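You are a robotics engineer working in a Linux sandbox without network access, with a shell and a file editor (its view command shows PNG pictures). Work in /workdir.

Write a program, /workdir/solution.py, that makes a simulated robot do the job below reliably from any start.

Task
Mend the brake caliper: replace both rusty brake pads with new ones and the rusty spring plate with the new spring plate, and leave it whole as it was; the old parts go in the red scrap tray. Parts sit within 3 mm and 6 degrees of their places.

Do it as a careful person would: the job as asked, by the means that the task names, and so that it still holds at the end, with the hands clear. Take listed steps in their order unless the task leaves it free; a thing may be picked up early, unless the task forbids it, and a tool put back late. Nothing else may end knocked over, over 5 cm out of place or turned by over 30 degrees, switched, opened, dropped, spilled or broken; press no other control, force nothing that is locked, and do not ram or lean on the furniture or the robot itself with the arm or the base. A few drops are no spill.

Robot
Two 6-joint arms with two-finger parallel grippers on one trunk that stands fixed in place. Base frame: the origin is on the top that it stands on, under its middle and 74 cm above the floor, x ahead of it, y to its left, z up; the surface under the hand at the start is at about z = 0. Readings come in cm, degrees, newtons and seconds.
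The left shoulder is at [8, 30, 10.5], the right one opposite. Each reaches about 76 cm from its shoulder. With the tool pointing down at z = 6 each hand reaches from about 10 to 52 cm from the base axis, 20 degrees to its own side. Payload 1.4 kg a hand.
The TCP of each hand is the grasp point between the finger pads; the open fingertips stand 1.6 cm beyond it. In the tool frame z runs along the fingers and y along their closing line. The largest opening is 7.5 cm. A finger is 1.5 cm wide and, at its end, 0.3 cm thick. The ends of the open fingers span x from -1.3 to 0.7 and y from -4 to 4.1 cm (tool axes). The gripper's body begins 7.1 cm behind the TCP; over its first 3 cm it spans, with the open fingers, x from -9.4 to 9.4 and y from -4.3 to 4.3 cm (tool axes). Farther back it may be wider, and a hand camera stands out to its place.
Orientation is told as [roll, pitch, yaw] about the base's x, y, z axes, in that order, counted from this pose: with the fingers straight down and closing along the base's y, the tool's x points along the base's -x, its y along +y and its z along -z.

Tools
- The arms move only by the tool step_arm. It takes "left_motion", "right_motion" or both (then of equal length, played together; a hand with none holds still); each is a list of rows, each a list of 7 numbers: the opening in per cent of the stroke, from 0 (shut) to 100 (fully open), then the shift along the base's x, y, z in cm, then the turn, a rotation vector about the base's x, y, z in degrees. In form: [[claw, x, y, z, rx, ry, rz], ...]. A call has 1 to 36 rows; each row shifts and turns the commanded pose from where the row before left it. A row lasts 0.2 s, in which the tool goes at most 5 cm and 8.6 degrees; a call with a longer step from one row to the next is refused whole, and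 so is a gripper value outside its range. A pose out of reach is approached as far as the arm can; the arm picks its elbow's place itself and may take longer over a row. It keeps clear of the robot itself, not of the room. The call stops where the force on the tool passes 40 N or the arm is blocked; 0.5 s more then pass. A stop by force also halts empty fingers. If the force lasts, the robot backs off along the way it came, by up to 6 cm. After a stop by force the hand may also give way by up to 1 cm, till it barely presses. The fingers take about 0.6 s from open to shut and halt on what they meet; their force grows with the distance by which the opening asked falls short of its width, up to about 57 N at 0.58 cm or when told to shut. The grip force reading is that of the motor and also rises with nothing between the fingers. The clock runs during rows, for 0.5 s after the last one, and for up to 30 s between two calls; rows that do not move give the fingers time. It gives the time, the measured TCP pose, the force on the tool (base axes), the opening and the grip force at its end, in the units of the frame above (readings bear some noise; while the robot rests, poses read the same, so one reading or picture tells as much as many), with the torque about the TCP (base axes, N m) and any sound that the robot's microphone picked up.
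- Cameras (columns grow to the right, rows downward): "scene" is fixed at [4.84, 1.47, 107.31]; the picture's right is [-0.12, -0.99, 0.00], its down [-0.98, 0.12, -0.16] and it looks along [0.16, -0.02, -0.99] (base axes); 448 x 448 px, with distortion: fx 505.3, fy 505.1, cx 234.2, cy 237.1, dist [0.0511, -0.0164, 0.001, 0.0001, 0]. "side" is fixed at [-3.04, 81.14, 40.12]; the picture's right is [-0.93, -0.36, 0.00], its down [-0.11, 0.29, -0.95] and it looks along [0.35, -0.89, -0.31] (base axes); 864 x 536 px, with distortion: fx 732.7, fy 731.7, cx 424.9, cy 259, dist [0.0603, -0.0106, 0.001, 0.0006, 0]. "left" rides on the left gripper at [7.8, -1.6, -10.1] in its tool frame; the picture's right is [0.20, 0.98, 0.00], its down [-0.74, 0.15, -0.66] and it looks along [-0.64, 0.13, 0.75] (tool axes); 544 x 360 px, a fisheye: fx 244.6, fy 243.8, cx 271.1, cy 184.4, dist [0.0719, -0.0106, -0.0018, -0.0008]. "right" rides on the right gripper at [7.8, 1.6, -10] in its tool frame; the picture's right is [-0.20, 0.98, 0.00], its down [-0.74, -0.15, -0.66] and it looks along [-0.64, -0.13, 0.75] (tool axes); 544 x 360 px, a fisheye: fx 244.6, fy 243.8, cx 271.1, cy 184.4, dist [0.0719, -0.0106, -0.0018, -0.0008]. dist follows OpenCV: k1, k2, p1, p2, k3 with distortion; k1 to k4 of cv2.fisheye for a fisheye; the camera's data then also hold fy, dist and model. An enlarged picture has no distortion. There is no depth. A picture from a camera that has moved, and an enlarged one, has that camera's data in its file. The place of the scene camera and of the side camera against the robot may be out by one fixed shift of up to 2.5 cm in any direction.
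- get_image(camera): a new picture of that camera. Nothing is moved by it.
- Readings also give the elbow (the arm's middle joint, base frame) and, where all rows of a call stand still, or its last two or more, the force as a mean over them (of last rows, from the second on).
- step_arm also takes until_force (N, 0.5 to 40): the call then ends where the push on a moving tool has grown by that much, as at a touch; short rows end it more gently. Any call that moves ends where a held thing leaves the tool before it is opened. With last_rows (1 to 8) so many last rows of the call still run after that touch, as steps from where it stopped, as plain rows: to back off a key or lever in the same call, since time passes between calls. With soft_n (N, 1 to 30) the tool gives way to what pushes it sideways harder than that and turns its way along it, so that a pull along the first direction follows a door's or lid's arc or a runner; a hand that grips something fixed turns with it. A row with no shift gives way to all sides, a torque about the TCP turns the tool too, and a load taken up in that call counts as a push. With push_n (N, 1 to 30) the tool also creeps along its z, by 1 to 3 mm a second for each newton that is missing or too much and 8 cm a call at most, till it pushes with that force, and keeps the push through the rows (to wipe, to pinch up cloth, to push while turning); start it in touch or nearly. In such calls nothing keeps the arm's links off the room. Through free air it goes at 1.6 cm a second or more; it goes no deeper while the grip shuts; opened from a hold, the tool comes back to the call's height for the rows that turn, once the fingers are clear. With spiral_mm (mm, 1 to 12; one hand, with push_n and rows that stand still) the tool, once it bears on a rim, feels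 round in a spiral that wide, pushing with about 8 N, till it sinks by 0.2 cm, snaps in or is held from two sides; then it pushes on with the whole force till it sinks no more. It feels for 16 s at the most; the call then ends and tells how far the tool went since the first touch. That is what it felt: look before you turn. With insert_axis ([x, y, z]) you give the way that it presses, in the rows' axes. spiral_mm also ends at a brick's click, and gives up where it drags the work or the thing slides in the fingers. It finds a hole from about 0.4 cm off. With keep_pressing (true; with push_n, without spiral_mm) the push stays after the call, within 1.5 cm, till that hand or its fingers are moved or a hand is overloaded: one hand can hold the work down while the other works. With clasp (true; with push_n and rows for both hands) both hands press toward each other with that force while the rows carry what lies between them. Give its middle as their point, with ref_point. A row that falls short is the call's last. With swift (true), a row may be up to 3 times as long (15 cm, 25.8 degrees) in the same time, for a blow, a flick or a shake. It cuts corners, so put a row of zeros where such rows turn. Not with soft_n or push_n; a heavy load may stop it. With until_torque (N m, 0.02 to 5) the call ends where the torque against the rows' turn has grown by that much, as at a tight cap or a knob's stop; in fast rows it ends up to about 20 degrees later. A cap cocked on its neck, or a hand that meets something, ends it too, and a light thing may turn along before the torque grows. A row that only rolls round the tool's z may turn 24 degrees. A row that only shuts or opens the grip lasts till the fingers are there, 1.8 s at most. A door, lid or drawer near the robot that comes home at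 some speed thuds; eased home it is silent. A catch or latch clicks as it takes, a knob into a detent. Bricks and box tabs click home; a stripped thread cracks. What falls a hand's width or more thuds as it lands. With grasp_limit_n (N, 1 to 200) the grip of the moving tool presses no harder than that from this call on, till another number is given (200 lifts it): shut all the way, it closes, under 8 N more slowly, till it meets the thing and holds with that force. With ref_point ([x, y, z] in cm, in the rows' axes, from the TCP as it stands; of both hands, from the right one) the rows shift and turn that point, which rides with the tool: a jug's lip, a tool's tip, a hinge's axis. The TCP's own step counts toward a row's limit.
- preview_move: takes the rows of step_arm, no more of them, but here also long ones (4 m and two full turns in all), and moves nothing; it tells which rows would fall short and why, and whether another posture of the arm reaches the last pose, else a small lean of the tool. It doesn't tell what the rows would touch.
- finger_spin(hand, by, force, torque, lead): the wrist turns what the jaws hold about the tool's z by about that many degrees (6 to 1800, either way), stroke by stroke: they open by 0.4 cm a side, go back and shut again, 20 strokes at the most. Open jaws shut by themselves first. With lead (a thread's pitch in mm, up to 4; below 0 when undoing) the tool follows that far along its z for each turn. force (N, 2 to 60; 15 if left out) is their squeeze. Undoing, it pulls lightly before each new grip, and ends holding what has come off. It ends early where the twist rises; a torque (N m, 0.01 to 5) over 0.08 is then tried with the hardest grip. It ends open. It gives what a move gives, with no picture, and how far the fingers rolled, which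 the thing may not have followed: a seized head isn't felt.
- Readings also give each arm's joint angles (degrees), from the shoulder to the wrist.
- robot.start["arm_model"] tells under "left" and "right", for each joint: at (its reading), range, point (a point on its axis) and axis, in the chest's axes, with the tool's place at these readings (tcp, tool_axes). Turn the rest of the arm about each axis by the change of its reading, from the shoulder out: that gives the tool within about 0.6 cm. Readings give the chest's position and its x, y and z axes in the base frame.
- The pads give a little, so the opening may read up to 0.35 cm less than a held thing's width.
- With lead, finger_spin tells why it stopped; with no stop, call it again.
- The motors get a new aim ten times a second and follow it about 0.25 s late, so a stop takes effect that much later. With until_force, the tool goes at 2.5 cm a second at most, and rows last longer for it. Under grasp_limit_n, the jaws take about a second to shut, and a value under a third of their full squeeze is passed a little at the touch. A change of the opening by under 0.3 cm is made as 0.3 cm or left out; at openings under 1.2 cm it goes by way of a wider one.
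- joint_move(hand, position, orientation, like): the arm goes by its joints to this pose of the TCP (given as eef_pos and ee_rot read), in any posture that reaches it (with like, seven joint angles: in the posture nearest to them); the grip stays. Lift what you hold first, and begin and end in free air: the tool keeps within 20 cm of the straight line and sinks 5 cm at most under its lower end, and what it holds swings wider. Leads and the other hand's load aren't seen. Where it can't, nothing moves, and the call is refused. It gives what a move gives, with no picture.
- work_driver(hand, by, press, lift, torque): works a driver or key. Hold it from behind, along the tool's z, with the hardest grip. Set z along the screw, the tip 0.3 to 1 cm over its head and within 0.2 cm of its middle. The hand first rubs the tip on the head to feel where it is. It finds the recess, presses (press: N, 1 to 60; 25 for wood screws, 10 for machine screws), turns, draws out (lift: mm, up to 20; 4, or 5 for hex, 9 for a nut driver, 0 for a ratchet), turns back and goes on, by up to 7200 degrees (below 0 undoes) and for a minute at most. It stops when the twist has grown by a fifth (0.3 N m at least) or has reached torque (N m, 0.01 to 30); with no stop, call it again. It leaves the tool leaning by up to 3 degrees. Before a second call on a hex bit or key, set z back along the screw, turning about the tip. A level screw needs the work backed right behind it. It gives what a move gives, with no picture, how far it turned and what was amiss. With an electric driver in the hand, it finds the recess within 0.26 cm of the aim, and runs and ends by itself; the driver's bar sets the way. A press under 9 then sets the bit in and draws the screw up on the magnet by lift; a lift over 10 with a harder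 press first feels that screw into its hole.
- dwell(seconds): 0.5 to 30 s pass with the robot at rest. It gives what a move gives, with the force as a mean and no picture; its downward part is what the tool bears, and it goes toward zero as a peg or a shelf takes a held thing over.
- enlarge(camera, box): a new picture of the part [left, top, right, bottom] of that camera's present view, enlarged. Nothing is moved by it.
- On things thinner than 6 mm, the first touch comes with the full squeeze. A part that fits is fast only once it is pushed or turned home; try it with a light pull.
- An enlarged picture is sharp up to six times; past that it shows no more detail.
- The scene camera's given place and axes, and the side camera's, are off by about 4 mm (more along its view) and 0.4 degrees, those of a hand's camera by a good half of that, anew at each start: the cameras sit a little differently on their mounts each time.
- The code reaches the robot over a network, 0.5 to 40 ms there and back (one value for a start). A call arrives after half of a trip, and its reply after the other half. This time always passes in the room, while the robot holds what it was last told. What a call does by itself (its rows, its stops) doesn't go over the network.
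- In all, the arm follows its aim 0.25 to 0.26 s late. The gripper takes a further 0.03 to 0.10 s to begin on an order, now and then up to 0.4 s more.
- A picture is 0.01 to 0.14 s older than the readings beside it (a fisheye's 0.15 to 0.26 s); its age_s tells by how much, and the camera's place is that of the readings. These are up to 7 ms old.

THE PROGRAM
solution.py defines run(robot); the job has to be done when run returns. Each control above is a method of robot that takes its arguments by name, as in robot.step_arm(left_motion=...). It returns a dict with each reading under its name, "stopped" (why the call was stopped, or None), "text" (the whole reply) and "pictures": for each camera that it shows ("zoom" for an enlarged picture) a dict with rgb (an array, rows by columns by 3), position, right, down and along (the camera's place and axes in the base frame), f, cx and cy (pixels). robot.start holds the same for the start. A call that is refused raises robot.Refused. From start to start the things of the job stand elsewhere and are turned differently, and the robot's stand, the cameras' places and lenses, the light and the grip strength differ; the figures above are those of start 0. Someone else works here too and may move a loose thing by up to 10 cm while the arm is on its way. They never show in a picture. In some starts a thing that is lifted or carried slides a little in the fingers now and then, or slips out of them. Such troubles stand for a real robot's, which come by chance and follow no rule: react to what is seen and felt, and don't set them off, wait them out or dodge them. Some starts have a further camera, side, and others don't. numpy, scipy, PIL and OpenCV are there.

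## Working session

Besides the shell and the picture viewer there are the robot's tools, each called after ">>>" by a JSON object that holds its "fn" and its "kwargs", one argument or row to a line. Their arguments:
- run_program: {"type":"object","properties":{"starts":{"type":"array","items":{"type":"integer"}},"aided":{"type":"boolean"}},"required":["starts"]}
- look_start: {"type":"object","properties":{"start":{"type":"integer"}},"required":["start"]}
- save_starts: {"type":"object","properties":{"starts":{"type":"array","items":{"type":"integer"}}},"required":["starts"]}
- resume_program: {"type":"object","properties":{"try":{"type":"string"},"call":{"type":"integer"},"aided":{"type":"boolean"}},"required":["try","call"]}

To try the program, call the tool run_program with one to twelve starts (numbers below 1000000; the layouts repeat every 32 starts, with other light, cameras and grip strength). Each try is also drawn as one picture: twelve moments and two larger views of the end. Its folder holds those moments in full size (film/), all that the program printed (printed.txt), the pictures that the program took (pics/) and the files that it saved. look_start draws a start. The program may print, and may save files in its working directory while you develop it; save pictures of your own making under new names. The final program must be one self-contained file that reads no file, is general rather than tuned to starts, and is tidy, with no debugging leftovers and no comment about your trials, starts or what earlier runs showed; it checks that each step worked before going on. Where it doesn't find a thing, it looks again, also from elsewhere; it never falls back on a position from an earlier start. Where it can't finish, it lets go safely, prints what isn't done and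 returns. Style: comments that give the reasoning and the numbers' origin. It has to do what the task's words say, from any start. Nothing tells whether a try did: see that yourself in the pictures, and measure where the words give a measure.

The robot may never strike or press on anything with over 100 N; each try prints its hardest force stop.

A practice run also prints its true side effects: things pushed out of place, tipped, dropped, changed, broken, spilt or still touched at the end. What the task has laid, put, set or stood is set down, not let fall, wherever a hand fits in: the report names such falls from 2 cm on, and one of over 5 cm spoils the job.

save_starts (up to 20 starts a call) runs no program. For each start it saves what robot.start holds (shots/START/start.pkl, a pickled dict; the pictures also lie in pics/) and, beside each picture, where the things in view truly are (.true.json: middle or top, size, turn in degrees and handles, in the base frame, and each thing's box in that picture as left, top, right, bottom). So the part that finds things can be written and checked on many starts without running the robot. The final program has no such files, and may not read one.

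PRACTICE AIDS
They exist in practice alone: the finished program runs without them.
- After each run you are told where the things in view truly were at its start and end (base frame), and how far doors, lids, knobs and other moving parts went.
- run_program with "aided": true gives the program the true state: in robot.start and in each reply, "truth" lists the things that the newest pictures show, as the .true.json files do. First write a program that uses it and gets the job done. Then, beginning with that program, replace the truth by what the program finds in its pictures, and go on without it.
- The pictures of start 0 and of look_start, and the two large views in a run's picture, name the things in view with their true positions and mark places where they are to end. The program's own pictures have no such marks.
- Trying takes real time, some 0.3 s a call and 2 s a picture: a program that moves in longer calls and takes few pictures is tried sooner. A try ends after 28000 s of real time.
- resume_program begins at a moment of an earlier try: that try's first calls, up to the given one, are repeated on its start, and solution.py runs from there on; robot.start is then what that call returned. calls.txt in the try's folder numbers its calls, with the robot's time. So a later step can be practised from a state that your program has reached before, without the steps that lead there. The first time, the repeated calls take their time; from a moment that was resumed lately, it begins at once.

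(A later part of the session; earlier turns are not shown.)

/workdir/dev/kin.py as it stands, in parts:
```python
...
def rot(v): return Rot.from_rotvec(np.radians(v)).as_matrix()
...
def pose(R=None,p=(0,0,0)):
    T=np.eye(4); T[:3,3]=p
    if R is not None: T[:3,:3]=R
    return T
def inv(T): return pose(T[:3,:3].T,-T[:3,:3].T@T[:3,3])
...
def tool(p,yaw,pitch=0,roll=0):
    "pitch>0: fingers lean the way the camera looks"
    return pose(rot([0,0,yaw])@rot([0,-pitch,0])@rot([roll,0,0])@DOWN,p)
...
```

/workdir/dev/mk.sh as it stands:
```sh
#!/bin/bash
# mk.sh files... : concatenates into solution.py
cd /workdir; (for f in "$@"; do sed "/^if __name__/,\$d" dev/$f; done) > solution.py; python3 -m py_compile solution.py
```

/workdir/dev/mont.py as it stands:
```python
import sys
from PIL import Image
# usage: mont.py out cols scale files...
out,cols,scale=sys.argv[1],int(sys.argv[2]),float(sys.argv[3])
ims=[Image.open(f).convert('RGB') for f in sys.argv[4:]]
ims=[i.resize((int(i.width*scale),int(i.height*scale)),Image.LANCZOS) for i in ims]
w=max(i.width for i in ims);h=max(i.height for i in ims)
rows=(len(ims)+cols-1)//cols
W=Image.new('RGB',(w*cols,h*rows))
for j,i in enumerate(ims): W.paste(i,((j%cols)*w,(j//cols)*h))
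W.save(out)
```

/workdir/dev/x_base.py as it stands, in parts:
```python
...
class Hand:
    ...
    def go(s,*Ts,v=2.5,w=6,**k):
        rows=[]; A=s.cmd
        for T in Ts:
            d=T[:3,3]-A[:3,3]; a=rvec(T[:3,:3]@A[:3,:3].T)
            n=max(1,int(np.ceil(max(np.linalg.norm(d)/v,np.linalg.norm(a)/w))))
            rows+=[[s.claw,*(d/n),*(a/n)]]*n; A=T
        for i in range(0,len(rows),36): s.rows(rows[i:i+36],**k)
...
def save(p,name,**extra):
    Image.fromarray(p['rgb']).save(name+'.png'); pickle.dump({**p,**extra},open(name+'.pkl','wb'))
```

```bash
cd /workdir; R=runs/005_start5; head -27 $R/printed.txt | cut -c1-130; python3 dev/mont.py dev/m.png 3 1 $R/v0.png $R/v1.png $R/v2z0.png $R/v2z1.png $R/v2.png $R/v6.png $R/v7z1.png $R/v7.png $R/v8.png
```

```text
up t 1.7 p [35.65 28.07 19.83] e [-0.35  0.07 -0.17] [ 0.   0.9 -0.6] F [5.5, 0.1, 4.4] gap 7.51
zero t 2.6 p [35.82 28.1  19.87] e [-0.18  0.1  -0.13] [ 0.   0.6 -0.5] F [4.0, 0.2, 3.7] gap 7.51
zero t 3.5 p [35.82 28.1  19.87] e [-0.18  0.1  -0.13] [ 0.   0.6 -0.5] F [4.1, 0.1, 2.8] gap 7.51
ax0+1 t 4.3 p [35.96 28.07 19.95] e [-0.24  0.07 -0.05] [ 0.   0.4 -0.5] F [-5.1, 0.3, -4.4] gap 7.51
ax0+1 t 5.0 p [36.13 28.05 19.98] e [-0.27  0.05 -0.02] [ 0.   0.3 -0.5] F [-5.1, 0.4, -4.4] gap 7.51
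ax0+1 t 5.8 p [36.29 28.02 19.94] e [-0.31  0.02 -0.06] [ 0.   0.4 -0.5] F [-4.9, 0.8, -3.5] gap 7.51
ax0+1 t 6.5 p [36.51 28.01 19.88] e [-0.29  0.01 -0.12] [-0.1  0.5 -0.5] F [-4.4, 0.7, -5.3] gap 7.51
ax0-1 t 7.3 p [36.46 28.   19.89] e [-0.14  0.   -0.11] [-0.1  0.5 -0.5] F [4.8, -0.3, 3.7] gap 7.51
ax0-1 t 8.0 p [36.28 28.05 19.93] e [-0.12  0.05 -0.07] [-0.1  0.4 -0.4] F [5.3, -0.8, 3.3] gap 7.51
ax0-1 t 8.7 p [35.99 28.01 19.84] e [-0.21  0.01 -0.16] [-0.1  0.5 -0.5] F [4.8, 0.4, 3.0] gap 7.51
ax0-1 t 9.5 p [35.86 27.99 19.85] e [-0.14 -0.01 -0.15] [-0.1  0.5 -0.5] F [5.1, 0.6, 3.9] gap 7.51
ax1+1 t 10.2 p [35.86 28.12 19.85] e [-0.14 -0.08 -0.15] [-0.1  0.5 -0.2] F [3.8, -0.4, 2.9] gap 7.51
ax1+1 t 11.0 p [35.85 28.25 19.84] e [-0.15 -0.15 -0.16] [-0.1  0.5 -0. ] F [4.4, -0.3, 3.6] gap 7.51
ax1+1 t 11.7 p [35.86 28.55 19.84] e [-0.14 -0.05 -0.16] [-0.1  0.5  0.5] F [2.1, -0.9, -1.8] gap 7.51
ax1+1 t 12.4 p [35.88 28.85 19.87] e [-0.12  0.05 -0.13] [-0.   0.5  0.6] F [4.4, -0.8, 2.9] gap 7.51
ax1-1 t 13.2 p [35.88 28.67 19.84] e [-0.12  0.07 -0.16] [0.1 0.5 0.1] F [3.0, 0.2, 2.7] gap 7.51
ax1-1 t 13.9 p [35.87 28.46 19.83] e [-0.13  0.06 -0.17] [ 0.1  0.5 -0.2] F [4.0, 1.4, 3.0] gap 7.51
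ax1-1 t 14.7 p [35.87 28.31 19.84] e [-0.13  0.11 -0.16] [ 0.1  0.5 -0.5] F [0.3, 1.3, -1.3] gap 7.51
ax1-1 t 15.4 p [35.79 28.01 19.88] e [-0.21  0.01 -0.12] [-0.1  0.4 -0.5] F [4.7, 1.3, 4.2] gap 7.51
ax2+1 t 16.2 p [35.86 28.   19.99] e [-0.14  0.   -0.21] [-0.1  0.2 -0.4] F [1.0, 0.5, -3.2] gap 7.51
ax2+1 t 16.9 p [36.11 28.02 20.42] e [0.11 0.02 0.02] [-0.2 -0.5 -0.5] F [-3.3, 0.4, -4.6] gap 7.51
ax2+1 t 17.6 p [36.12 27.93 20.57] e [ 0.12 -0.07 -0.03] [-0.2 -0.5 -0.5] F [-4.2, 2.2, -4.9] gap 7.51
ax2+1 t 18.4 p [36.16 27.84 20.85] e [ 0.16 -0.16  0.05] [-0.2 -0.6 -0.5] F [-4.2, 1.6, -4.3] gap 7.51
ax2-1 t 19.1 p [36.05 27.91 20.65] e [ 0.05 -0.09  0.05] [-0.2 -0.2 -0.4] F [3.5, -0.2, 3.2] gap 7.51
ax2-1 t 19.9 p [35.83 27.99 20.3 ] e [-0.17 -0.01 -0.1 ] [-0.2  0.4 -0.4] F [4.9, -0.7, 3.6] gap 7.51
ax2-1 t 20.6 p [35.81 27.96 20.15] e [-0.19 -0.04 -0.05] [-0.2  0.5 -0.4] F [4.4, 0.1, 3.7] gap 7.51
ax2-1 t 21.4 p [35.76 27.96 19.87] e [-0.24 -0.04 -0.13] [-0.1  0.7 -0.3] F [5.2, -1.0, 4.4] gap 7.51
```

View /workdir/dev/m.png

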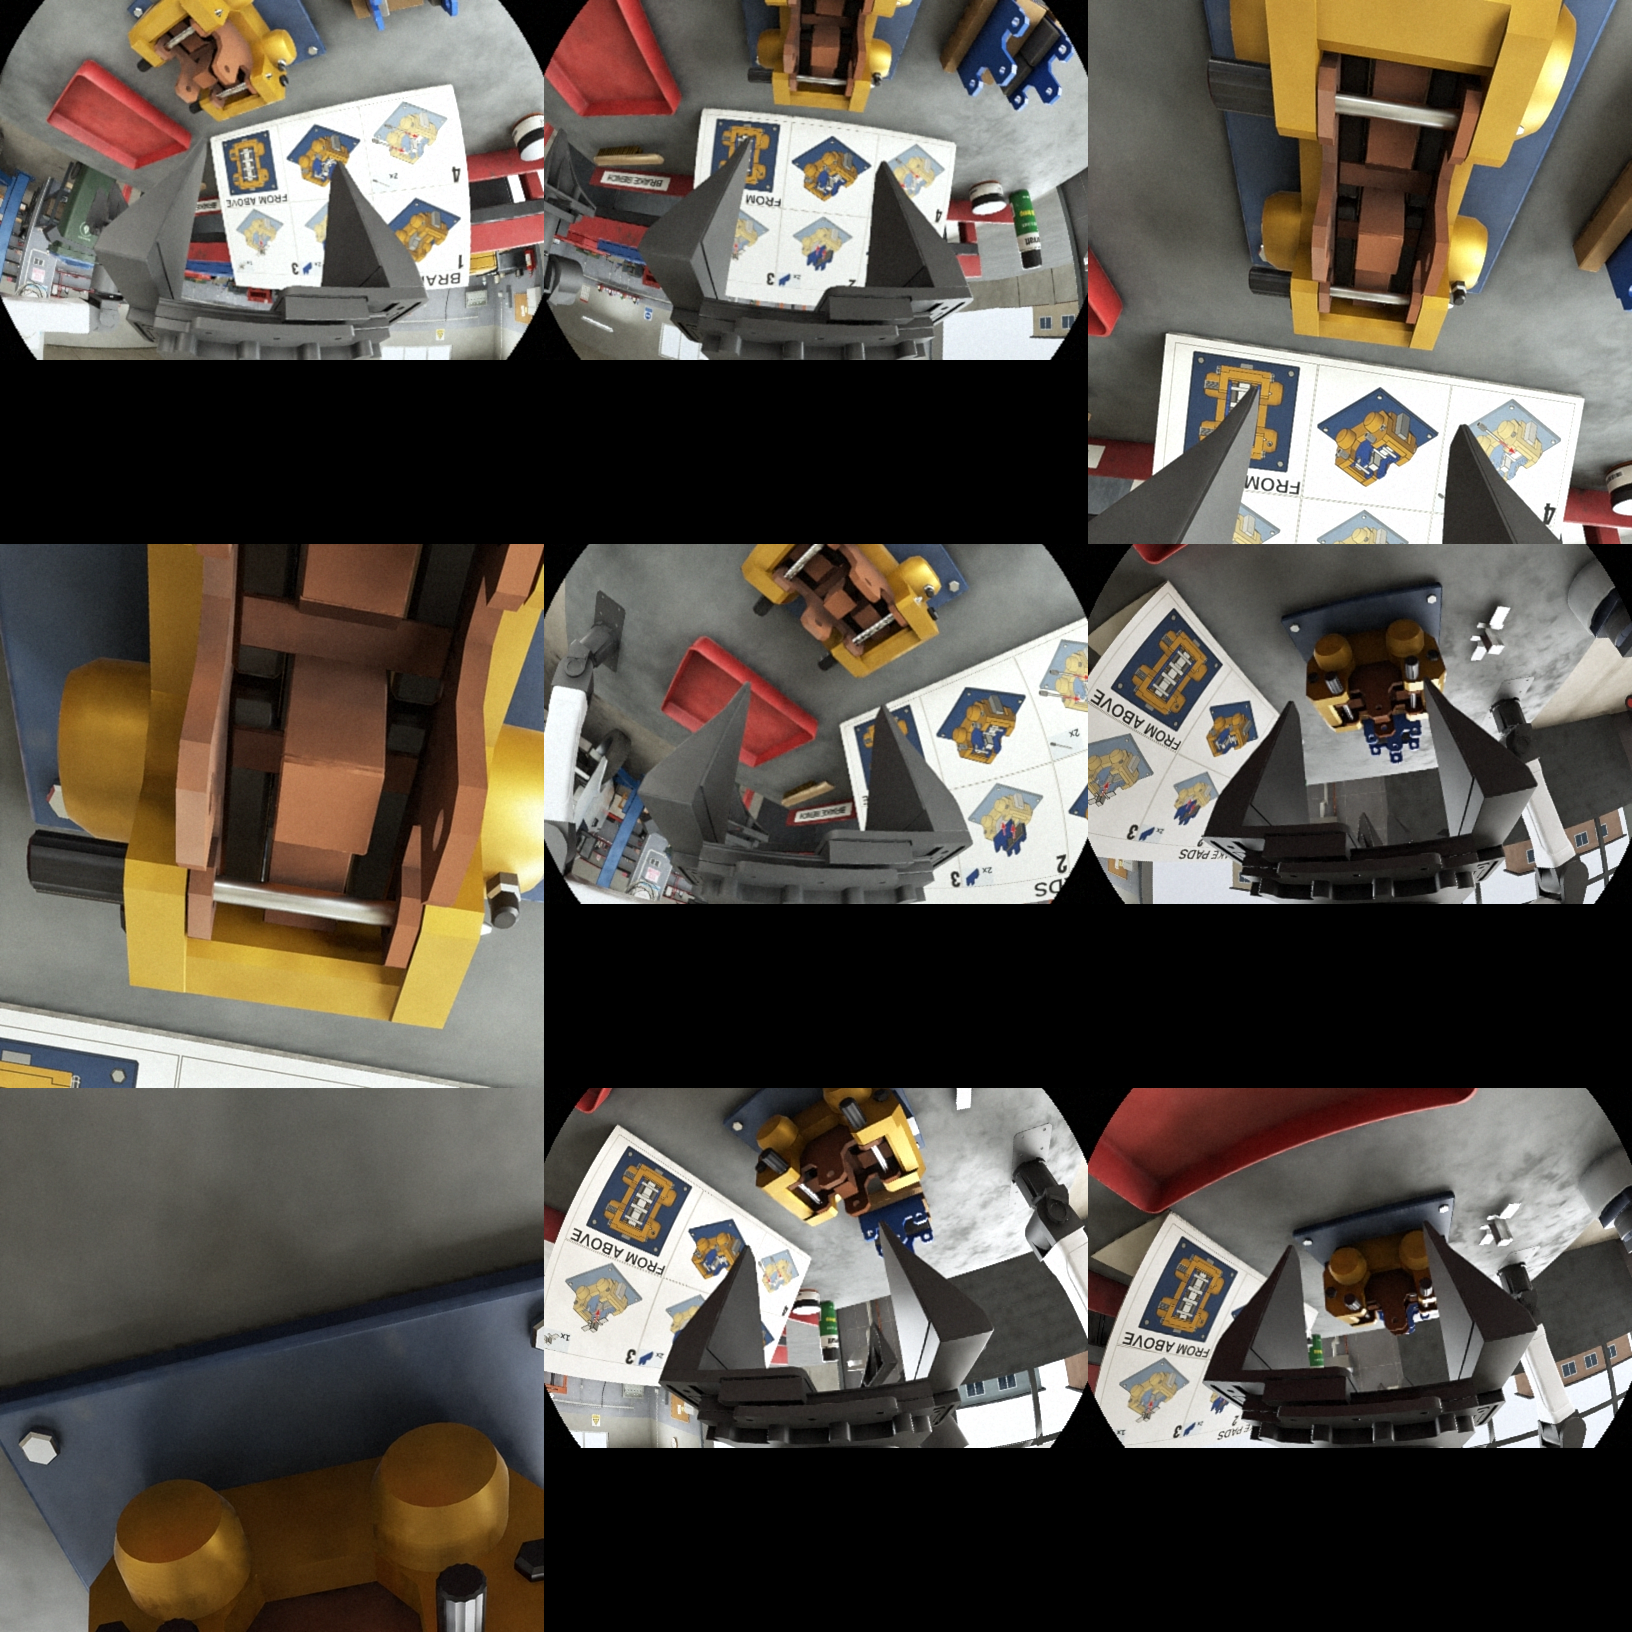

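```bash
cd /workdir; cat > dev/cams.py <<'E'
import json,pickle,numpy as np
for i in range(32):
    t=json.load(open(f'shots/{i}/pics/000_scene.true.json'))['things']
    s=[x for x in t if x['name']=='rusty spring plate'][0]
    c=np.array(s['centre']); o=[]
    for n in('scene','side'):
        j=json.load(open(f'shots/{i}/pics/000_{n}.json')); d=np.array(j['position'])-c
        o.append(f"az{(np.degrees(np.arctan2(d[1],d[0]))-s['yaw']+180)%360-180:5.0f} el{np.degrees(np.arcsin(d[2]/np.linalg.norm(d))):3.0f} d{np.linalg.norm(d):4.0f} f{j['f']:4.0f}")
    print(f'{i:2d}',' | '.join(o))
E
python3 dev/cams.py
```

```text
 0 az  -78 el 75 d 102 f 505 | az -155 el 21 d  88 f 733
 1 az   24 el 81 d 102 f 423 | az -126 el 26 d 103 f 733
 2 az -111 el 71 d 139 f 595 | az  -48 el 16 d 100 f 733
 3 az  -23 el 15 d 101 f 547 | az -154 el 20 d 102 f 702
 4 az   87 el 77 d 106 f 612 | az -142 el 49 d 100 f 705
 5 az  -67 el 72 d 100 f 516 | az -178 el 25 d  80 f 733
 6 az  -72 el 78 d  94 f 525 | az -163 el 23 d  80 f 733
 7 az  -64 el 70 d  99 f 396 | az  -49 el 25 d  97 f 680
 8 az  141 el 79 d 104 f 389 | az -156 el 24 d  98 f 675
 9 az  102 el 83 d 101 f 450 | az  -45 el 16 d  95 f 733
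10 az  -42 el 40 d 102 f 559 | az -167 el 20 d  98 f 733
11 az   -2 el 70 d  99 f 452 | az  -46 el 21 d  95 f 688
12 az  143 el 77 d 105 f 497 | az -139 el 19 d  94 f 709
13 az  164 el 45 d 103 f 595 | az -134 el 23 d 100 f 733
14 az    9 el 75 d  98 f 536 | az -125 el 59 d  95 f 700
15 az  -42 el 71 d  96 f 435 | az  -36 el 19 d  97 f 662
16 az  171 el 70 d 139 f 574 | az -156 el 22 d  96 f 720
17 az  178 el 81 d 100 f 371 | az -140 el 22 d  93 f 733
18 az  -22 el 48 d  99 f 536 | az  -45 el 24 d 221 f 733
19 az -161 el 21 d  90 f 517 | az  -70 el 73 d 100 f 652
20 az  -70 el 75 d 101 f 553 | az -158 el 29 d  89 f 733
21 az -163 el 23 d  82 f 487 | az  -35 el 19 d  99 f 688
22 az  -41 el 32 d 102 f 546 | az -164 el 22 d  90 f 733
23 az  -44 el 81 d  99 f 456 | az  -43 el 26 d  95 f 635
24 az  177 el 28 d  90 f 536 | az  -72 el 74 d 101 f 719
25 az  147 el 68 d 139 f 582 | az -143 el 22 d 100 f 732
26 az -165 el 24 d  89 f 600 | az  -83 el 67 d  98 f 733
27 az  -24 el 53 d 102 f 623 | az -161 el 23 d  94 f 733
28 az   66 el 89 d 100 f 415 | az  -36 el 27 d  98 f 622
29 az  -48 el 24 d  98 f 568 | az  179 el 15 d  95 f 733
30 az -122 el 25 d  90 f 611 | az  -42 el 21 d 135 f 733
31 az  -92 el 65 d 103 f 575 | az  -51 el 26 d 106 f 733
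```

```bash
cd /workdir; cat > dev/cam.py <<'E'
import cv2
class Cam:
    def __init__(s,p):
        s.rgb=p['rgb']; s.h,s.w=s.rgb.shape[:2]
        u,_,v=np.linalg.svd(np.array([p['right'],p['down'],p['along']],float).T)
        s.T=pose(u@v,p['position'])
        s.f=np.array([p['f'],p.get('fy',p['f'])]); s.c=np.array([p['cx'],p['cy']])
        s.model=p.get('model'); s.k=np.array(p.get('dist',[0]*5),float)
    def pix(s,X):
        X=np.asarray(X,float)
        if s.model=='fisheye':
            r=np.hypot(X[...,0],X[...,1])+1e-9; t=np.arctan2(r,X[...,2]); t2=np.minimum(t*t,2.5)
            d=t*(1+t2*(s.k[0]+t2*(s.k[1]+t2*(s.k[2]+t2*s.k[3]))))
            return X[...,:2]*(d/r)[...,None]*s.f+s.c
        u=X[...,:2]/np.maximum(X[...,2:],1e-3)
        if s.model:
            r2=np.minimum((u*u).sum(-1,keepdims=True),1.5); x,y=u[...,:1],u[...,1:]; k=s.k
            u=u*(1+r2*(k[0]+r2*(k[1]+r2*k[4])))+np.concatenate([2*k[2]*x*y+k[3]*(r2+2*x*x),k[2]*(r2+2*y*y)+2*k[3]*x*y],-1)
        return u*s.f+s.c
    def project(s,P): return s.pix((np.asarray(P,float)-s.T[:3,3])@s.T[:3,:3])
    def rays(s,uv):
        d=(np.asarray(uv,float)-s.c)/s.f
        if s.model=='fisheye':
            r=np.linalg.norm(d,axis=-1,keepdims=True)+1e-9; t=r.copy()
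            for _ in range(8):
                t2=np.minimum(t*t,2.5); t=r/(1+t2*(s.k[0]+t2*(s.k[1]+t2*(s.k[2]+t2*s.k[3]))))
            return np.concatenate([d/r*np.sin(t),np.cos(t)],-1)
        u=d.copy(); one=np.ones_like(d[...,:1])
        if s.model:
            for _ in range(6): u=u+d-(s.pix(np.concatenate([u,one],-1))-s.c)/s.f
        X=np.concatenate([u,one],-1)
        return X/np.linalg.norm(X,axis=-1,keepdims=True)
    def on_plane(s,uv,z):
        d=s.rays(uv)@s.T[:3,:3].T
        return s.T[:3,3]+d*((z-s.T[2,3])/d[...,2:])
E
cat > dev/x2.py <<'E'
def run(robot):
    L=Hand(robot,'left'); R=Hand(robot,'right')
    tr=robot.start['truth']
    def find(n): return [x for x in tr if x['name']==n][0]
    cal=np.array(find('rusty spring plate')['centre'])*[1,1,0]+[0,0,5.5]
    L.go(tool([22,50,22],50,25)); R.go(tool([22,-50,22],-50,25))
    def zoom(name,cam,c,rad,tag):
        uv=cam.project(c); h=rad/np.linalg.norm(c-cam.T[:3,3])*cam.f[0]
        a=cam.w/cam.h if name=='side' else 1
        box=[int(max(0,uv[0]-h*a**.5)),int(max(0,uv[1]-h/a**.5)),int(min(cam.w,uv[0]+h*a**.5)),int(min(cam.h,uv[1]+h/a**.5))]
        try: p=robot.enlarge(camera=name,box=box)['pictures']['zoom']
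        except robot.Refused as e: print(e); return
        save(p,f'{tag}_{name}',truth=tr)
    for n in('scene','side'):
        cam=Cam(robot.start['pictures'][n])
        zoom(n,cam,cal,11,'cal'); zoom(n,cam,np.array(find('pad holder')['centre'])+[0,0,3],8.5,'hold'); zoom(n,cam,np.array(find('new spring plate')['centre']),6,'spr')
E
dev/mk.sh kin.py cam.py x_base.py x2.py
```

```text
(no output)
```

>>> {"fn": "run_program", "kwargs": {
  "starts": [29,28,24,15,5,30],
  "aided": true
}}

```text
start 29: the program ran to its end; ended at 7 s after 8 calls; force stops 0; side effects: none; picture: runs/006_start29/film.png
truly, at the start (base frame, cm): new blue brake pad middle [39.3, 19.9, 4.8], turned -108.0 degrees; new blue brake pad middle [41.0, 25.2, 4.8], turned 72.0 degrees; new spring plate middle [47.7, 43.4, 1.7], turned 46.0 degrees; pad pin middle [27.7, 6.1, 8.4], turned -90.0 degrees; pad pin middle [35.3, 6.1, 8.4], turned -90.0 degrees; rusty brake pad middle [31.5, 5.2, 7.2], turned -90.0 degrees; rusty brake pad middle [31.5, 8.8, 7.2], turned 90.0 degrees; rusty spring plate middle [31.5, 7.0, 8.9], turned -90.0 degrees; red scrap tray inside top [35.0, -24.5, 0.4], turned -90.0 degrees; pad holder middle [40.1, 22.5, 1.2], turned -108.0 degrees; red scrap tray middle [35.0, -24.5, 1.8], turned -90.0 degrees; caliper brush middle [62.9, -35.5, 1.9], turned -81.0 degrees; leaflet middle [60.6, 9.5, 13.3], turned -91.0 degrees; pad paste tub middle [66.0, 49.0, 2.8], turned -102.0 degrees; caliper cleaner aerosol middle [67.0, 62.0, 10.0], turned -82.0 degrees
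truly, at the end (base frame, cm): new blue brake pad middle [39.3, 19.9, 4.8], turned -108.0 degrees; new blue brake pad middle [41.0, 25.2, 4.8], turned 72.0 degrees; new spring plate middle [47.7, 43.4, 1.7], turned 46.0 degrees; pad pin middle [27.7, 6.1, 8.4], turned -90.0 degrees; pad pin middle [35.3, 6.1, 8.4], turned -90.0 degrees; rusty brake pad middle [31.5, 5.2, 7.2], turned -90.0 degrees; rusty brake pad middle [31.5, 8.8, 7.2], turned 90.0 degrees; rusty spring plate middle [31.5, 7.0, 8.9], turned -90.0 degrees; red scrap tray inside top [35.0, -24.5, 0.4], turned -90.0 degrees; red scrap tray middle [35.0, -24.5, 1.8], turned -90.0 degrees; pad holder middle [40.1, 22.5, 1.2], turned -108.0 degrees

start 28: the program ran to its end; ended at 7 s after 8 calls; force stops 0; side effects: none; picture: runs/006_start28/film.png
truly, at the start (base frame, cm): new blue brake pad middle [23.4, 29.0, 4.8], turned -97.0 degrees; new blue brake pad middle [24.1, 34.5, 4.8], turned 83.0 degrees; new spring plate middle [29.6, 46.3, 1.7], turned 1.0 degrees; pad pin middle [27.7, 6.1, 8.4], turned -90.0 degrees; pad pin middle [35.3, 6.1, 8.4], turned -90.0 degrees; rusty brake pad middle [31.5, 5.2, 7.2], turned -90.0 degrees; rusty brake pad middle [31.5, 8.8, 7.2], turned 90.0 degrees; rusty spring plate middle [31.5, 7.0, 8.9], turned -90.0 degrees; red scrap tray inside top [35.0, -24.5, 0.4], turned -90.0 degrees; red scrap tray middle [35.0, -24.5, 1.8], turned -90.0 degrees; leaflet middle [55.0, 20.2, 13.3], turned -93.0 degrees; pad holder middle [23.8, 31.8, 1.2], turned -97.0 degrees; caliper brush middle [62.9, -35.5, 1.9], turned -81.0 degrees; pad paste tub middle [66.0, 49.0, 2.8], turned -102.0 degrees; caliper cleaner aerosol middle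 [67.0, 62.0, 10.0], turned -82.0 degrees
truly, at the end (base frame, cm): new blue brake pad middle [23.4, 29.0, 4.8], turned -97.0 degrees; new blue brake pad middle [24.1, 34.5, 4.8], turned 83.0 degrees; new spring plate middle [29.6, 46.3, 1.7], turned 1.0 degrees; pad pin middle [27.7, 6.1, 8.4], turned -90.0 degrees; pad pin middle [35.3, 6.1, 8.4], turned -90.0 degrees; rusty brake pad middle [31.5, 5.2, 7.2], turned -90.0 degrees; rusty brake pad middle [31.5, 8.8, 7.2], turned 90.0 degrees; rusty spring plate middle [31.5, 7.0, 8.9], turned -90.0 degrees; red scrap tray inside top [35.0, -24.5, 0.4], turned -90.0 degrees; pad holder middle [23.8, 31.8, 1.2], turned -97.0 degrees; red scrap tray middle [35.0, -24.5, 1.8], turned -90.0 degrees

start 24: the program ran to its end; ended at 7 s after 8 calls; force stops 0; side effects: none; picture: runs/006_start24/film.png
truly, at the start (base frame, cm): new blue brake pad middle [34.4, 26.4, 4.8], turned -85.0 degrees; new blue brake pad middle [33.9, 32.0, 4.8], turned 95.0 degrees; new spring plate middle [47.3, 37.9, 1.7], turned 96.0 degrees; pad pin middle [27.7, 6.1, 8.4], turned -90.0 degrees; pad pin middle [35.3, 6.1, 8.4], turned -90.0 degrees; rusty brake pad middle [31.5, 5.2, 7.2], turned -90.0 degrees; rusty brake pad middle [31.5, 8.8, 7.2], turned 90.0 degrees; rusty spring plate middle [31.5, 7.0, 8.9], turned -90.0 degrees; red scrap tray inside top [35.0, -24.5, 0.4], turned -90.0 degrees; pad holder middle [34.1, 29.2, 1.2], turned -85.0 degrees; red scrap tray middle [35.0, -24.5, 1.8], turned -90.0 degrees; caliper brush middle [62.9, -35.5, 1.9], turned -81.0 degrees; leaflet middle [60.3, 9.2, 13.3], turned -85.0 degrees; pad paste tub middle [66.0, 49.0, 2.8], turned -102.0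 degrees; caliper cleaner aerosol middle [67.0, 62.0, 10.0], turned -82.0 degrees
truly, at the end (base frame, cm): new blue brake pad middle [34.4, 26.4, 4.8], turned -85.0 degrees; new blue brake pad middle [33.9, 32.0, 4.8], turned 95.0 degrees; new spring plate middle [47.3, 37.9, 1.7], turned 96.0 degrees; pad pin middle [27.7, 6.1, 8.4], turned -90.0 degrees; pad pin middle [35.3, 6.1, 8.4], turned -90.0 degrees; rusty brake pad middle [31.5, 5.2, 7.2], turned -90.0 degrees; rusty brake pad middle [31.5, 8.8, 7.2], turned 90.0 degrees; rusty spring plate middle [31.5, 7.0, 8.9], turned -90.0 degrees; red scrap tray inside top [35.0, -24.5, 0.4], turned -90.0 degrees; pad holder middle [34.1, 29.2, 1.2], turned -85.0 degrees; red scrap tray middle [35.0, -24.5, 1.8], turned -90.0 degrees

start 15: the program ran to its end; ended at 7 s after 8 calls; force stops 0; side effects: none; picture: runs/006_start15/film.png
truly, at the start (base frame, cm): new blue brake pad middle [33.5, 27.2, 4.8], turned -84.0 degrees; new blue brake pad middle [32.8, 32.8, 4.8], turned 96.0 degrees; new spring plate middle [16.3, 19.7, 1.7], turned 169.0 degrees; pad pin middle [27.7, 6.1, 8.4], turned -90.0 degrees; pad pin middle [35.3, 6.1, 8.4], turned -90.0 degrees; rusty brake pad middle [31.5, 5.2, 7.2], turned -90.0 degrees; rusty brake pad middle [31.5, 8.8, 7.2], turned 90.0 degrees; rusty spring plate middle [31.5, 7.0, 8.9], turned -90.0 degrees; red scrap tray inside top [35.0, -24.5, 0.4], turned -90.0 degrees; pad holder middle [33.2, 30.0, 1.2], turned -84.0 degrees; red scrap tray middle [35.0, -24.5, 1.8], turned -90.0 degrees; caliper brush middle [62.9, -35.5, 1.9], turned -81.0 degrees; leaflet middle [59.9, 3.1, 13.3], turned -86.0 degrees; pad paste tub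 middle [66.0, 49.0, 2.8], turned -102.0 degrees; caliper cleaner aerosol middle [67.0, 62.0, 10.0], turned -82.0 degrees
truly, at the end (base frame, cm): new blue brake pad middle [33.5, 27.2, 4.8], turned -84.0 degrees; new blue brake pad middle [32.8, 32.8, 4.8], turned 96.0 degrees; new spring plate middle [16.3, 19.7, 1.7], turned 169.0 degrees; pad pin middle [27.7, 6.1, 8.4], turned -90.0 degrees; pad pin middle [35.3, 6.1, 8.4], turned -90.0 degrees; rusty brake pad middle [31.5, 5.2, 7.2], turned -90.0 degrees; rusty brake pad middle [31.5, 8.8, 7.2], turned 90.0 degrees; rusty spring plate middle [31.5, 7.0, 8.9], turned -90.0 degrees; red scrap tray inside top [35.0, -24.5, 0.4], turned -90.0 degrees; pad holder middle [33.2, 30.0, 1.2], turned -84.0 degrees; red scrap tray middle [35.0, -24.5, 1.8], turned -90.0 degrees

start 5: the program ran to its end; ended at 7 s after 8 calls; force stops 0; side effects: none; picture: runs/006_start5/film.png
truly, at the start (base frame, cm): new blue brake pad middle [30.9, 22.7, 4.8], turned -92.0 degrees; new blue brake pad middle [31.0, 28.3, 4.8], turned 88.0 degrees; new spring plate middle [15.8, 7.2, 1.7], turned -12.0 degrees; pad pin middle [27.7, 6.1, 8.4], turned -90.0 degrees; pad pin middle [35.3, 6.1, 8.4], turned -90.0 degrees; rusty brake pad middle [31.5, 5.2, 7.2], turned -90.0 degrees; rusty brake pad middle [31.5, 8.8, 7.2], turned 90.0 degrees; rusty spring plate middle [31.5, 7.0, 8.9], turned -90.0 degrees; red scrap tray inside top [35.0, -24.5, 0.4], turned -90.0 degrees; red scrap tray middle [35.0, -24.5, 1.8], turned -90.0 degrees; pad holder middle [31.0, 25.5, 1.2], turned -92.0 degrees; caliper brush middle [62.9, -35.5, 1.9], turned -81.0 degrees; leaflet middle [59.7, 9.5, 13.3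], turned -93.0 degrees; caliper cleaner aerosol middle [67.0, 62.0, 10.0], turned -82.0 degrees
truly, at the end (base frame, cm): new blue brake pad middle [30.9, 22.7, 4.8], turned -92.0 degrees; new blue brake pad middle [31.0, 28.3, 4.8], turned 88.0 degrees; new spring plate middle [15.8, 7.2, 1.7], turned -12.0 degrees; pad pin middle [27.7, 6.1, 8.4], turned -90.0 degrees; pad pin middle [35.3, 6.1, 8.4], turned -90.0 degrees; rusty brake pad middle [31.5, 5.2, 7.2], turned -90.0 degrees; rusty brake pad middle [31.5, 8.8, 7.2], turned 90.0 degrees; rusty spring plate middle [31.5, 7.0, 8.9], turned -90.0 degrees; red scrap tray inside top [35.0, -24.5, 0.4], turned -90.0 degrees; pad holder middle [31.0, 25.5, 1.2], turned -92.0 degrees; red scrap tray middle [35.0, -24.5, 1.8], turned -90.0 degrees

start 30: the program ran to its end; ended at 7 s after 8 calls; force stops 0; side effects: none; picture: runs/006_start30/film.png
truly, at the start (base frame, cm): new blue brake pad middle [40.3, 22.8, 4.8], turned -92.0 degrees; new blue brake pad middle [40.5, 28.4, 4.8], turned 88.0 degrees; new spring plate middle [16.5, 21.5, 1.7], turned -143.0 degrees; pad pin middle [27.7, 6.1, 8.4], turned -90.0 degrees; pad pin middle [35.3, 6.1, 8.4], turned -90.0 degrees; rusty brake pad middle [31.5, 5.2, 7.2], turned -90.0 degrees; rusty brake pad middle [31.5, 8.8, 7.2], turned 90.0 degrees; rusty spring plate middle [31.5, 7.0, 8.9], turned -90.0 degrees; red scrap tray inside top [35.0, -24.5, 0.4], turned -90.0 degrees; pad holder middle [40.4, 25.6, 1.2], turned -92.0 degrees; red scrap tray middle [35.0, -24.5, 1.8], turned -90.0 degrees; caliper brush middle [62.9, -35.5, 1.9], turned -81.0 degrees; leaflet middle [60.3, 9.3, 13.3], turned -86.0 degrees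; pad paste tub middle [66.0, 49.0, 2.8], turned -102.0 degrees; caliper cleaner aerosol middle [67.0, 62.0, 10.0], turned -82.0 degrees
truly, at the end (base frame, cm): new blue brake pad middle [40.3, 22.8, 4.8], turned -92.0 degrees; new blue brake pad middle [40.5, 28.4, 4.8], turned 88.0 degrees; new spring plate middle [16.5, 21.5, 1.7], turned -143.0 degrees; pad pin middle [27.7, 6.1, 8.4], turned -90.0 degrees; pad pin middle [35.3, 6.1, 8.4], turned -90.0 degrees; rusty brake pad middle [31.5, 5.2, 7.2], turned -90.0 degrees; rusty brake pad middle [31.5, 8.8, 7.2], turned 90.0 degrees; rusty spring plate middle [31.5, 7.0, 8.9], turned -90.0 degrees; red scrap tray inside top [35.0, -24.5, 0.4], turned -90.0 degrees; red scrap tray middle [35.0, -24.5, 1.8], turned -90.0 degrees; pad holder middle [40.4, 25.6, 1.2], turned -92.0 degrees
```

```bash
cd /workdir; python3 dev/mont.py dev/m.png 2 1 runs/006_start29/cal_side.png runs/006_start15/cal_side.png runs/006_start24/cal_side.png runs/006_start28/cal_side.png
```

```text
(no output)
```

View /workdir/dev/m.png

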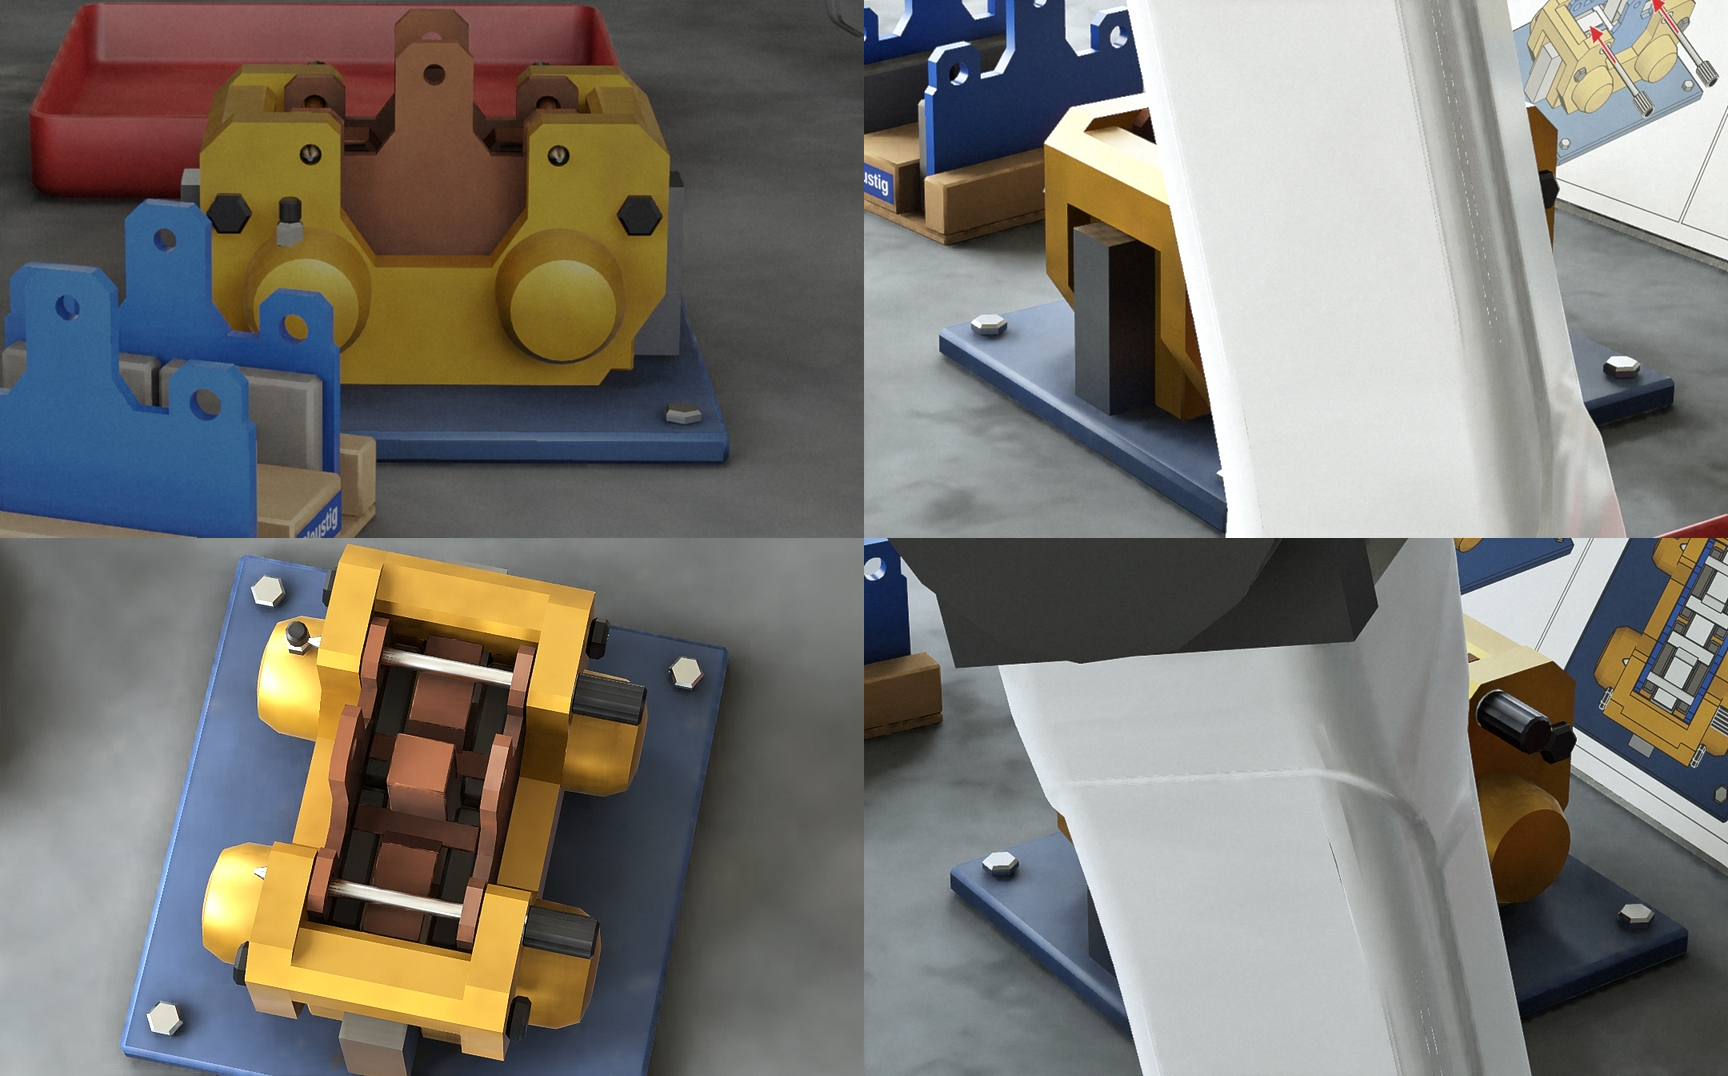

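```bash
cd /workdir; cat > dev/pick.py <<'E'
import sys; sys.path.insert(0,'/workdir/dev')
from kin import *
exec(open('/workdir/dev/cam.py').read())
from scipy.optimize import least_squares
def load(f,frame='rusty spring plate'):
    p=pickle.load(open(f,'rb')); c=Cam(p)
    t=[x for x in p['truth'] if x['name']==frame][0]
    c.T=inv(pose(rot([0,0,t['yaw']]),[t['centre'][0],t['centre'][1],0]))@c.T
    return c
def shift(c,P,uv):
    T0=c.T.copy()
    def f(x):
        c.T=T0.copy(); c.T[:3,3]+=x; return np.r_[(c.project(P)-uv).ravel(),x*0.5]
    r=least_squares(f,np.zeros(3)); f(r.x); print('shift',np.round(r.x,2),np.round(r.fun[:-3],1))
def bp(c,uv,ax,val):
    d=c.rays(np.array(uv,float))@c.T[:3,:3].T
    P=c.T[:3,3]+d*((val-c.T[ax,3])/d[:,ax:ax+1])
    print(' '.join('(%.2f,%.2f,%.2f)'%tuple(p) for p in P))
if __name__=='__main__':
    c=load('runs/006_start29/cal_side.pkl')
    shift(c,np.array([[-3.8,3.8,8.4],[-3.8,-3.8,8.4]]),np.array([[311,155],[559,155]]))
    bp(c,[(221,123),(329,123),(341,135),(341,233),(374,267),(492,267),(527,234),(527,136),(539,124),(647,124),(669,152),(669,292),(598,385),(200,152),(640,215),(662,215),(548,155),(570,155)],0,-3.8)
    print('tab');bp(c,[(395,55),(408,42),(460,42),(473,55),(473,128),(492,153),(434,73),(445,73)],0,-2.5)
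    print('boss');bp(c,[(563,311),(616,311),(511,311)],0,-6.2)
    print('base');bp(c,[(728,461),(400,461)],2,0)
    print('disc');bp(c,[(680,186),(679,355),(182,183)],0,-0.75)
    c=load('runs/006_start24/cal_side.pkl'); o=np.array([0,538])
    shift(c,np.array([[-2.05,3.8,8.4],[2.05,3.8,8.4],[-2.05,-3.8,8.4],[2.05,-3.8,8.4]]),np.array([[383,656],[515,678],[330,889],[464,911]])-o)
    print('top');bp(c,np.array([(340,566),(380,571),(369,612),(357,666),(317,661),(542,640),(582,640),(573,700),(530,696),(274,852),(314,860),(294,962),(255,955),(489,888),(531,895),(507,995),(467,988)])-o,2,9.4)
    print('base');bp(c,np.array([(245,555),(728,648),(122,1048),(268,591),(686,673),(165,1019)])-o,2,0.9)
    print('head');bp(c,np.array([(579,674),(646,685),(638,725),(572,712),(322,642),(254,873),(530,908),(600,918),(593,958)])-o,2,8.4)
    print('handle');bp(c,np.array([(402,733),(456,741),(445,785),(391,777)])-o,2,10.6)
    print('wing');bp(c,np.array([(425,636),(483,645),(362,930),(421,940),(355,833),(474,852),(479,828)])-o,2,7.4)
    print('boss');bp(c,np.array([(258,680),(203,910),(648,730),(600,970),(280,845),(570,793)])-o,2,4.0)
    c=load('runs/006_start29/cal_side.pkl','pad holder')
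    print(c.T)
E
python3 dev/pick.py; python3 dev/mont.py dev/m.png 2 1 runs/006_start5/hold_side.png runs/006_start24/hold_side.png runs/006_start5/spr_side.png runs/006_start24/spr_side.png runs/006_start28/spr_side.png runs/006_start15/spr_side.png
```

```text
shift [-0.26 -0.12 -1.83] [ 0.  -0.5 -0.   0.5]
(-3.80,6.55,9.39) (-3.80,3.25,9.40) (-3.80,2.88,9.02) (-3.80,2.88,5.90) (-3.80,1.86,4.81) (-3.80,-1.80,4.82) (-3.80,-2.86,5.89) (-3.80,-2.81,9.01) (-3.80,-3.17,9.39) (-3.80,-6.47,9.41) (-3.80,-7.16,8.52) (-3.80,-7.29,4.04) (-3.80,-5.16,0.99) (-3.80,7.21,8.47) (-3.80,-6.33,6.52) (-3.80,-7.00,6.52) (-3.80,-3.46,8.41) (-3.80,-4.14,8.42)
tab
(-2.50,1.23,11.24) (-2.50,0.84,11.66) (-2.50,-0.77,11.66) (-2.50,-1.17,11.25) (-2.50,-1.20,8.93) (-2.50,-1.80,8.13) (-2.50,0.03,10.68) (-2.50,-0.31,10.68)
boss
(-6.20,-3.87,4.17) (-6.20,-5.46,4.18) (-6.20,-2.30,4.16)
base
(-7.84,-8.80,0.00) (-8.00,1.05,-0.00)
disc
(-0.75,-7.85,6.62) (-0.75,-7.98,0.97) (-0.75,7.99,6.65)
shift [-0.02  0.62 -2.46] [ 1.2 -1.8 -1.4  1.2  1.  -1.8 -0.8  2.4]
top
(-3.89,6.02,9.40) (-2.64,6.11,9.40) (-2.69,4.73,9.40) (-2.67,2.95,9.40) (-3.91,2.86,9.40) (2.72,4.90,9.40) (3.93,5.15,9.40) (4.03,3.19,9.40) (2.72,3.06,9.40) (-3.86,-3.31,9.40) (-2.62,-3.31,9.40) (-2.52,-6.50,9.40) (-3.71,-6.52,9.40) (2.72,-3.11,9.40) (4.00,-3.07,9.40) (3.91,-6.21,9.40) (2.70,-6.24,9.40)
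base
(-8.27,8.66,0.90) (8.33,8.66,0.90) (-8.35,-8.61,0.90) (-7.22,7.56,0.90) (7.12,7.51,0.90) (-7.22,-7.40,0.90)
head
(4.00,4.37,8.40) (6.10,4.43,8.40) (6.11,3.11,8.40) (4.03,3.12,8.40) (-4.03,3.80,8.40) (-4.44,-3.83,8.40) (4.00,-3.23,8.40) (6.14,-3.12,8.40) (6.17,-4.37,8.40)
handle
(-0.74,0.78,10.60) (0.90,0.85,10.60) (0.86,-0.56,10.60) (-0.78,-0.64,10.60)
wing
(-1.04,4.96,7.40) (0.81,5.03,7.40) (-0.94,-4.69,7.40) (0.89,-4.64,7.40) (-1.81,-1.74,7.40) (1.91,-1.60,7.40) (1.90,-0.82,7.40)
boss
(-6.37,3.50,4.00) (-6.37,-4.31,4.00) (6.33,4.36,4.00) (6.34,-3.71,4.00) (-4.45,-1.74,4.00) (4.28,1.79,4.00)
[[ 3.24197985e-01 -2.39792624e-01  9.15092981e-01 -7.00776937e+01]
 [-9.45989252e-01 -8.21487094e-02  3.13617480e-01 -2.99405953e+01]
 [-2.94509993e-05 -9.67342280e-01 -2.53473691e-01  3.31600000e+01]
 [ 0.00000000e+00  0.00000000e+00  0.00000000e+00  1.00000000e+00]]
```

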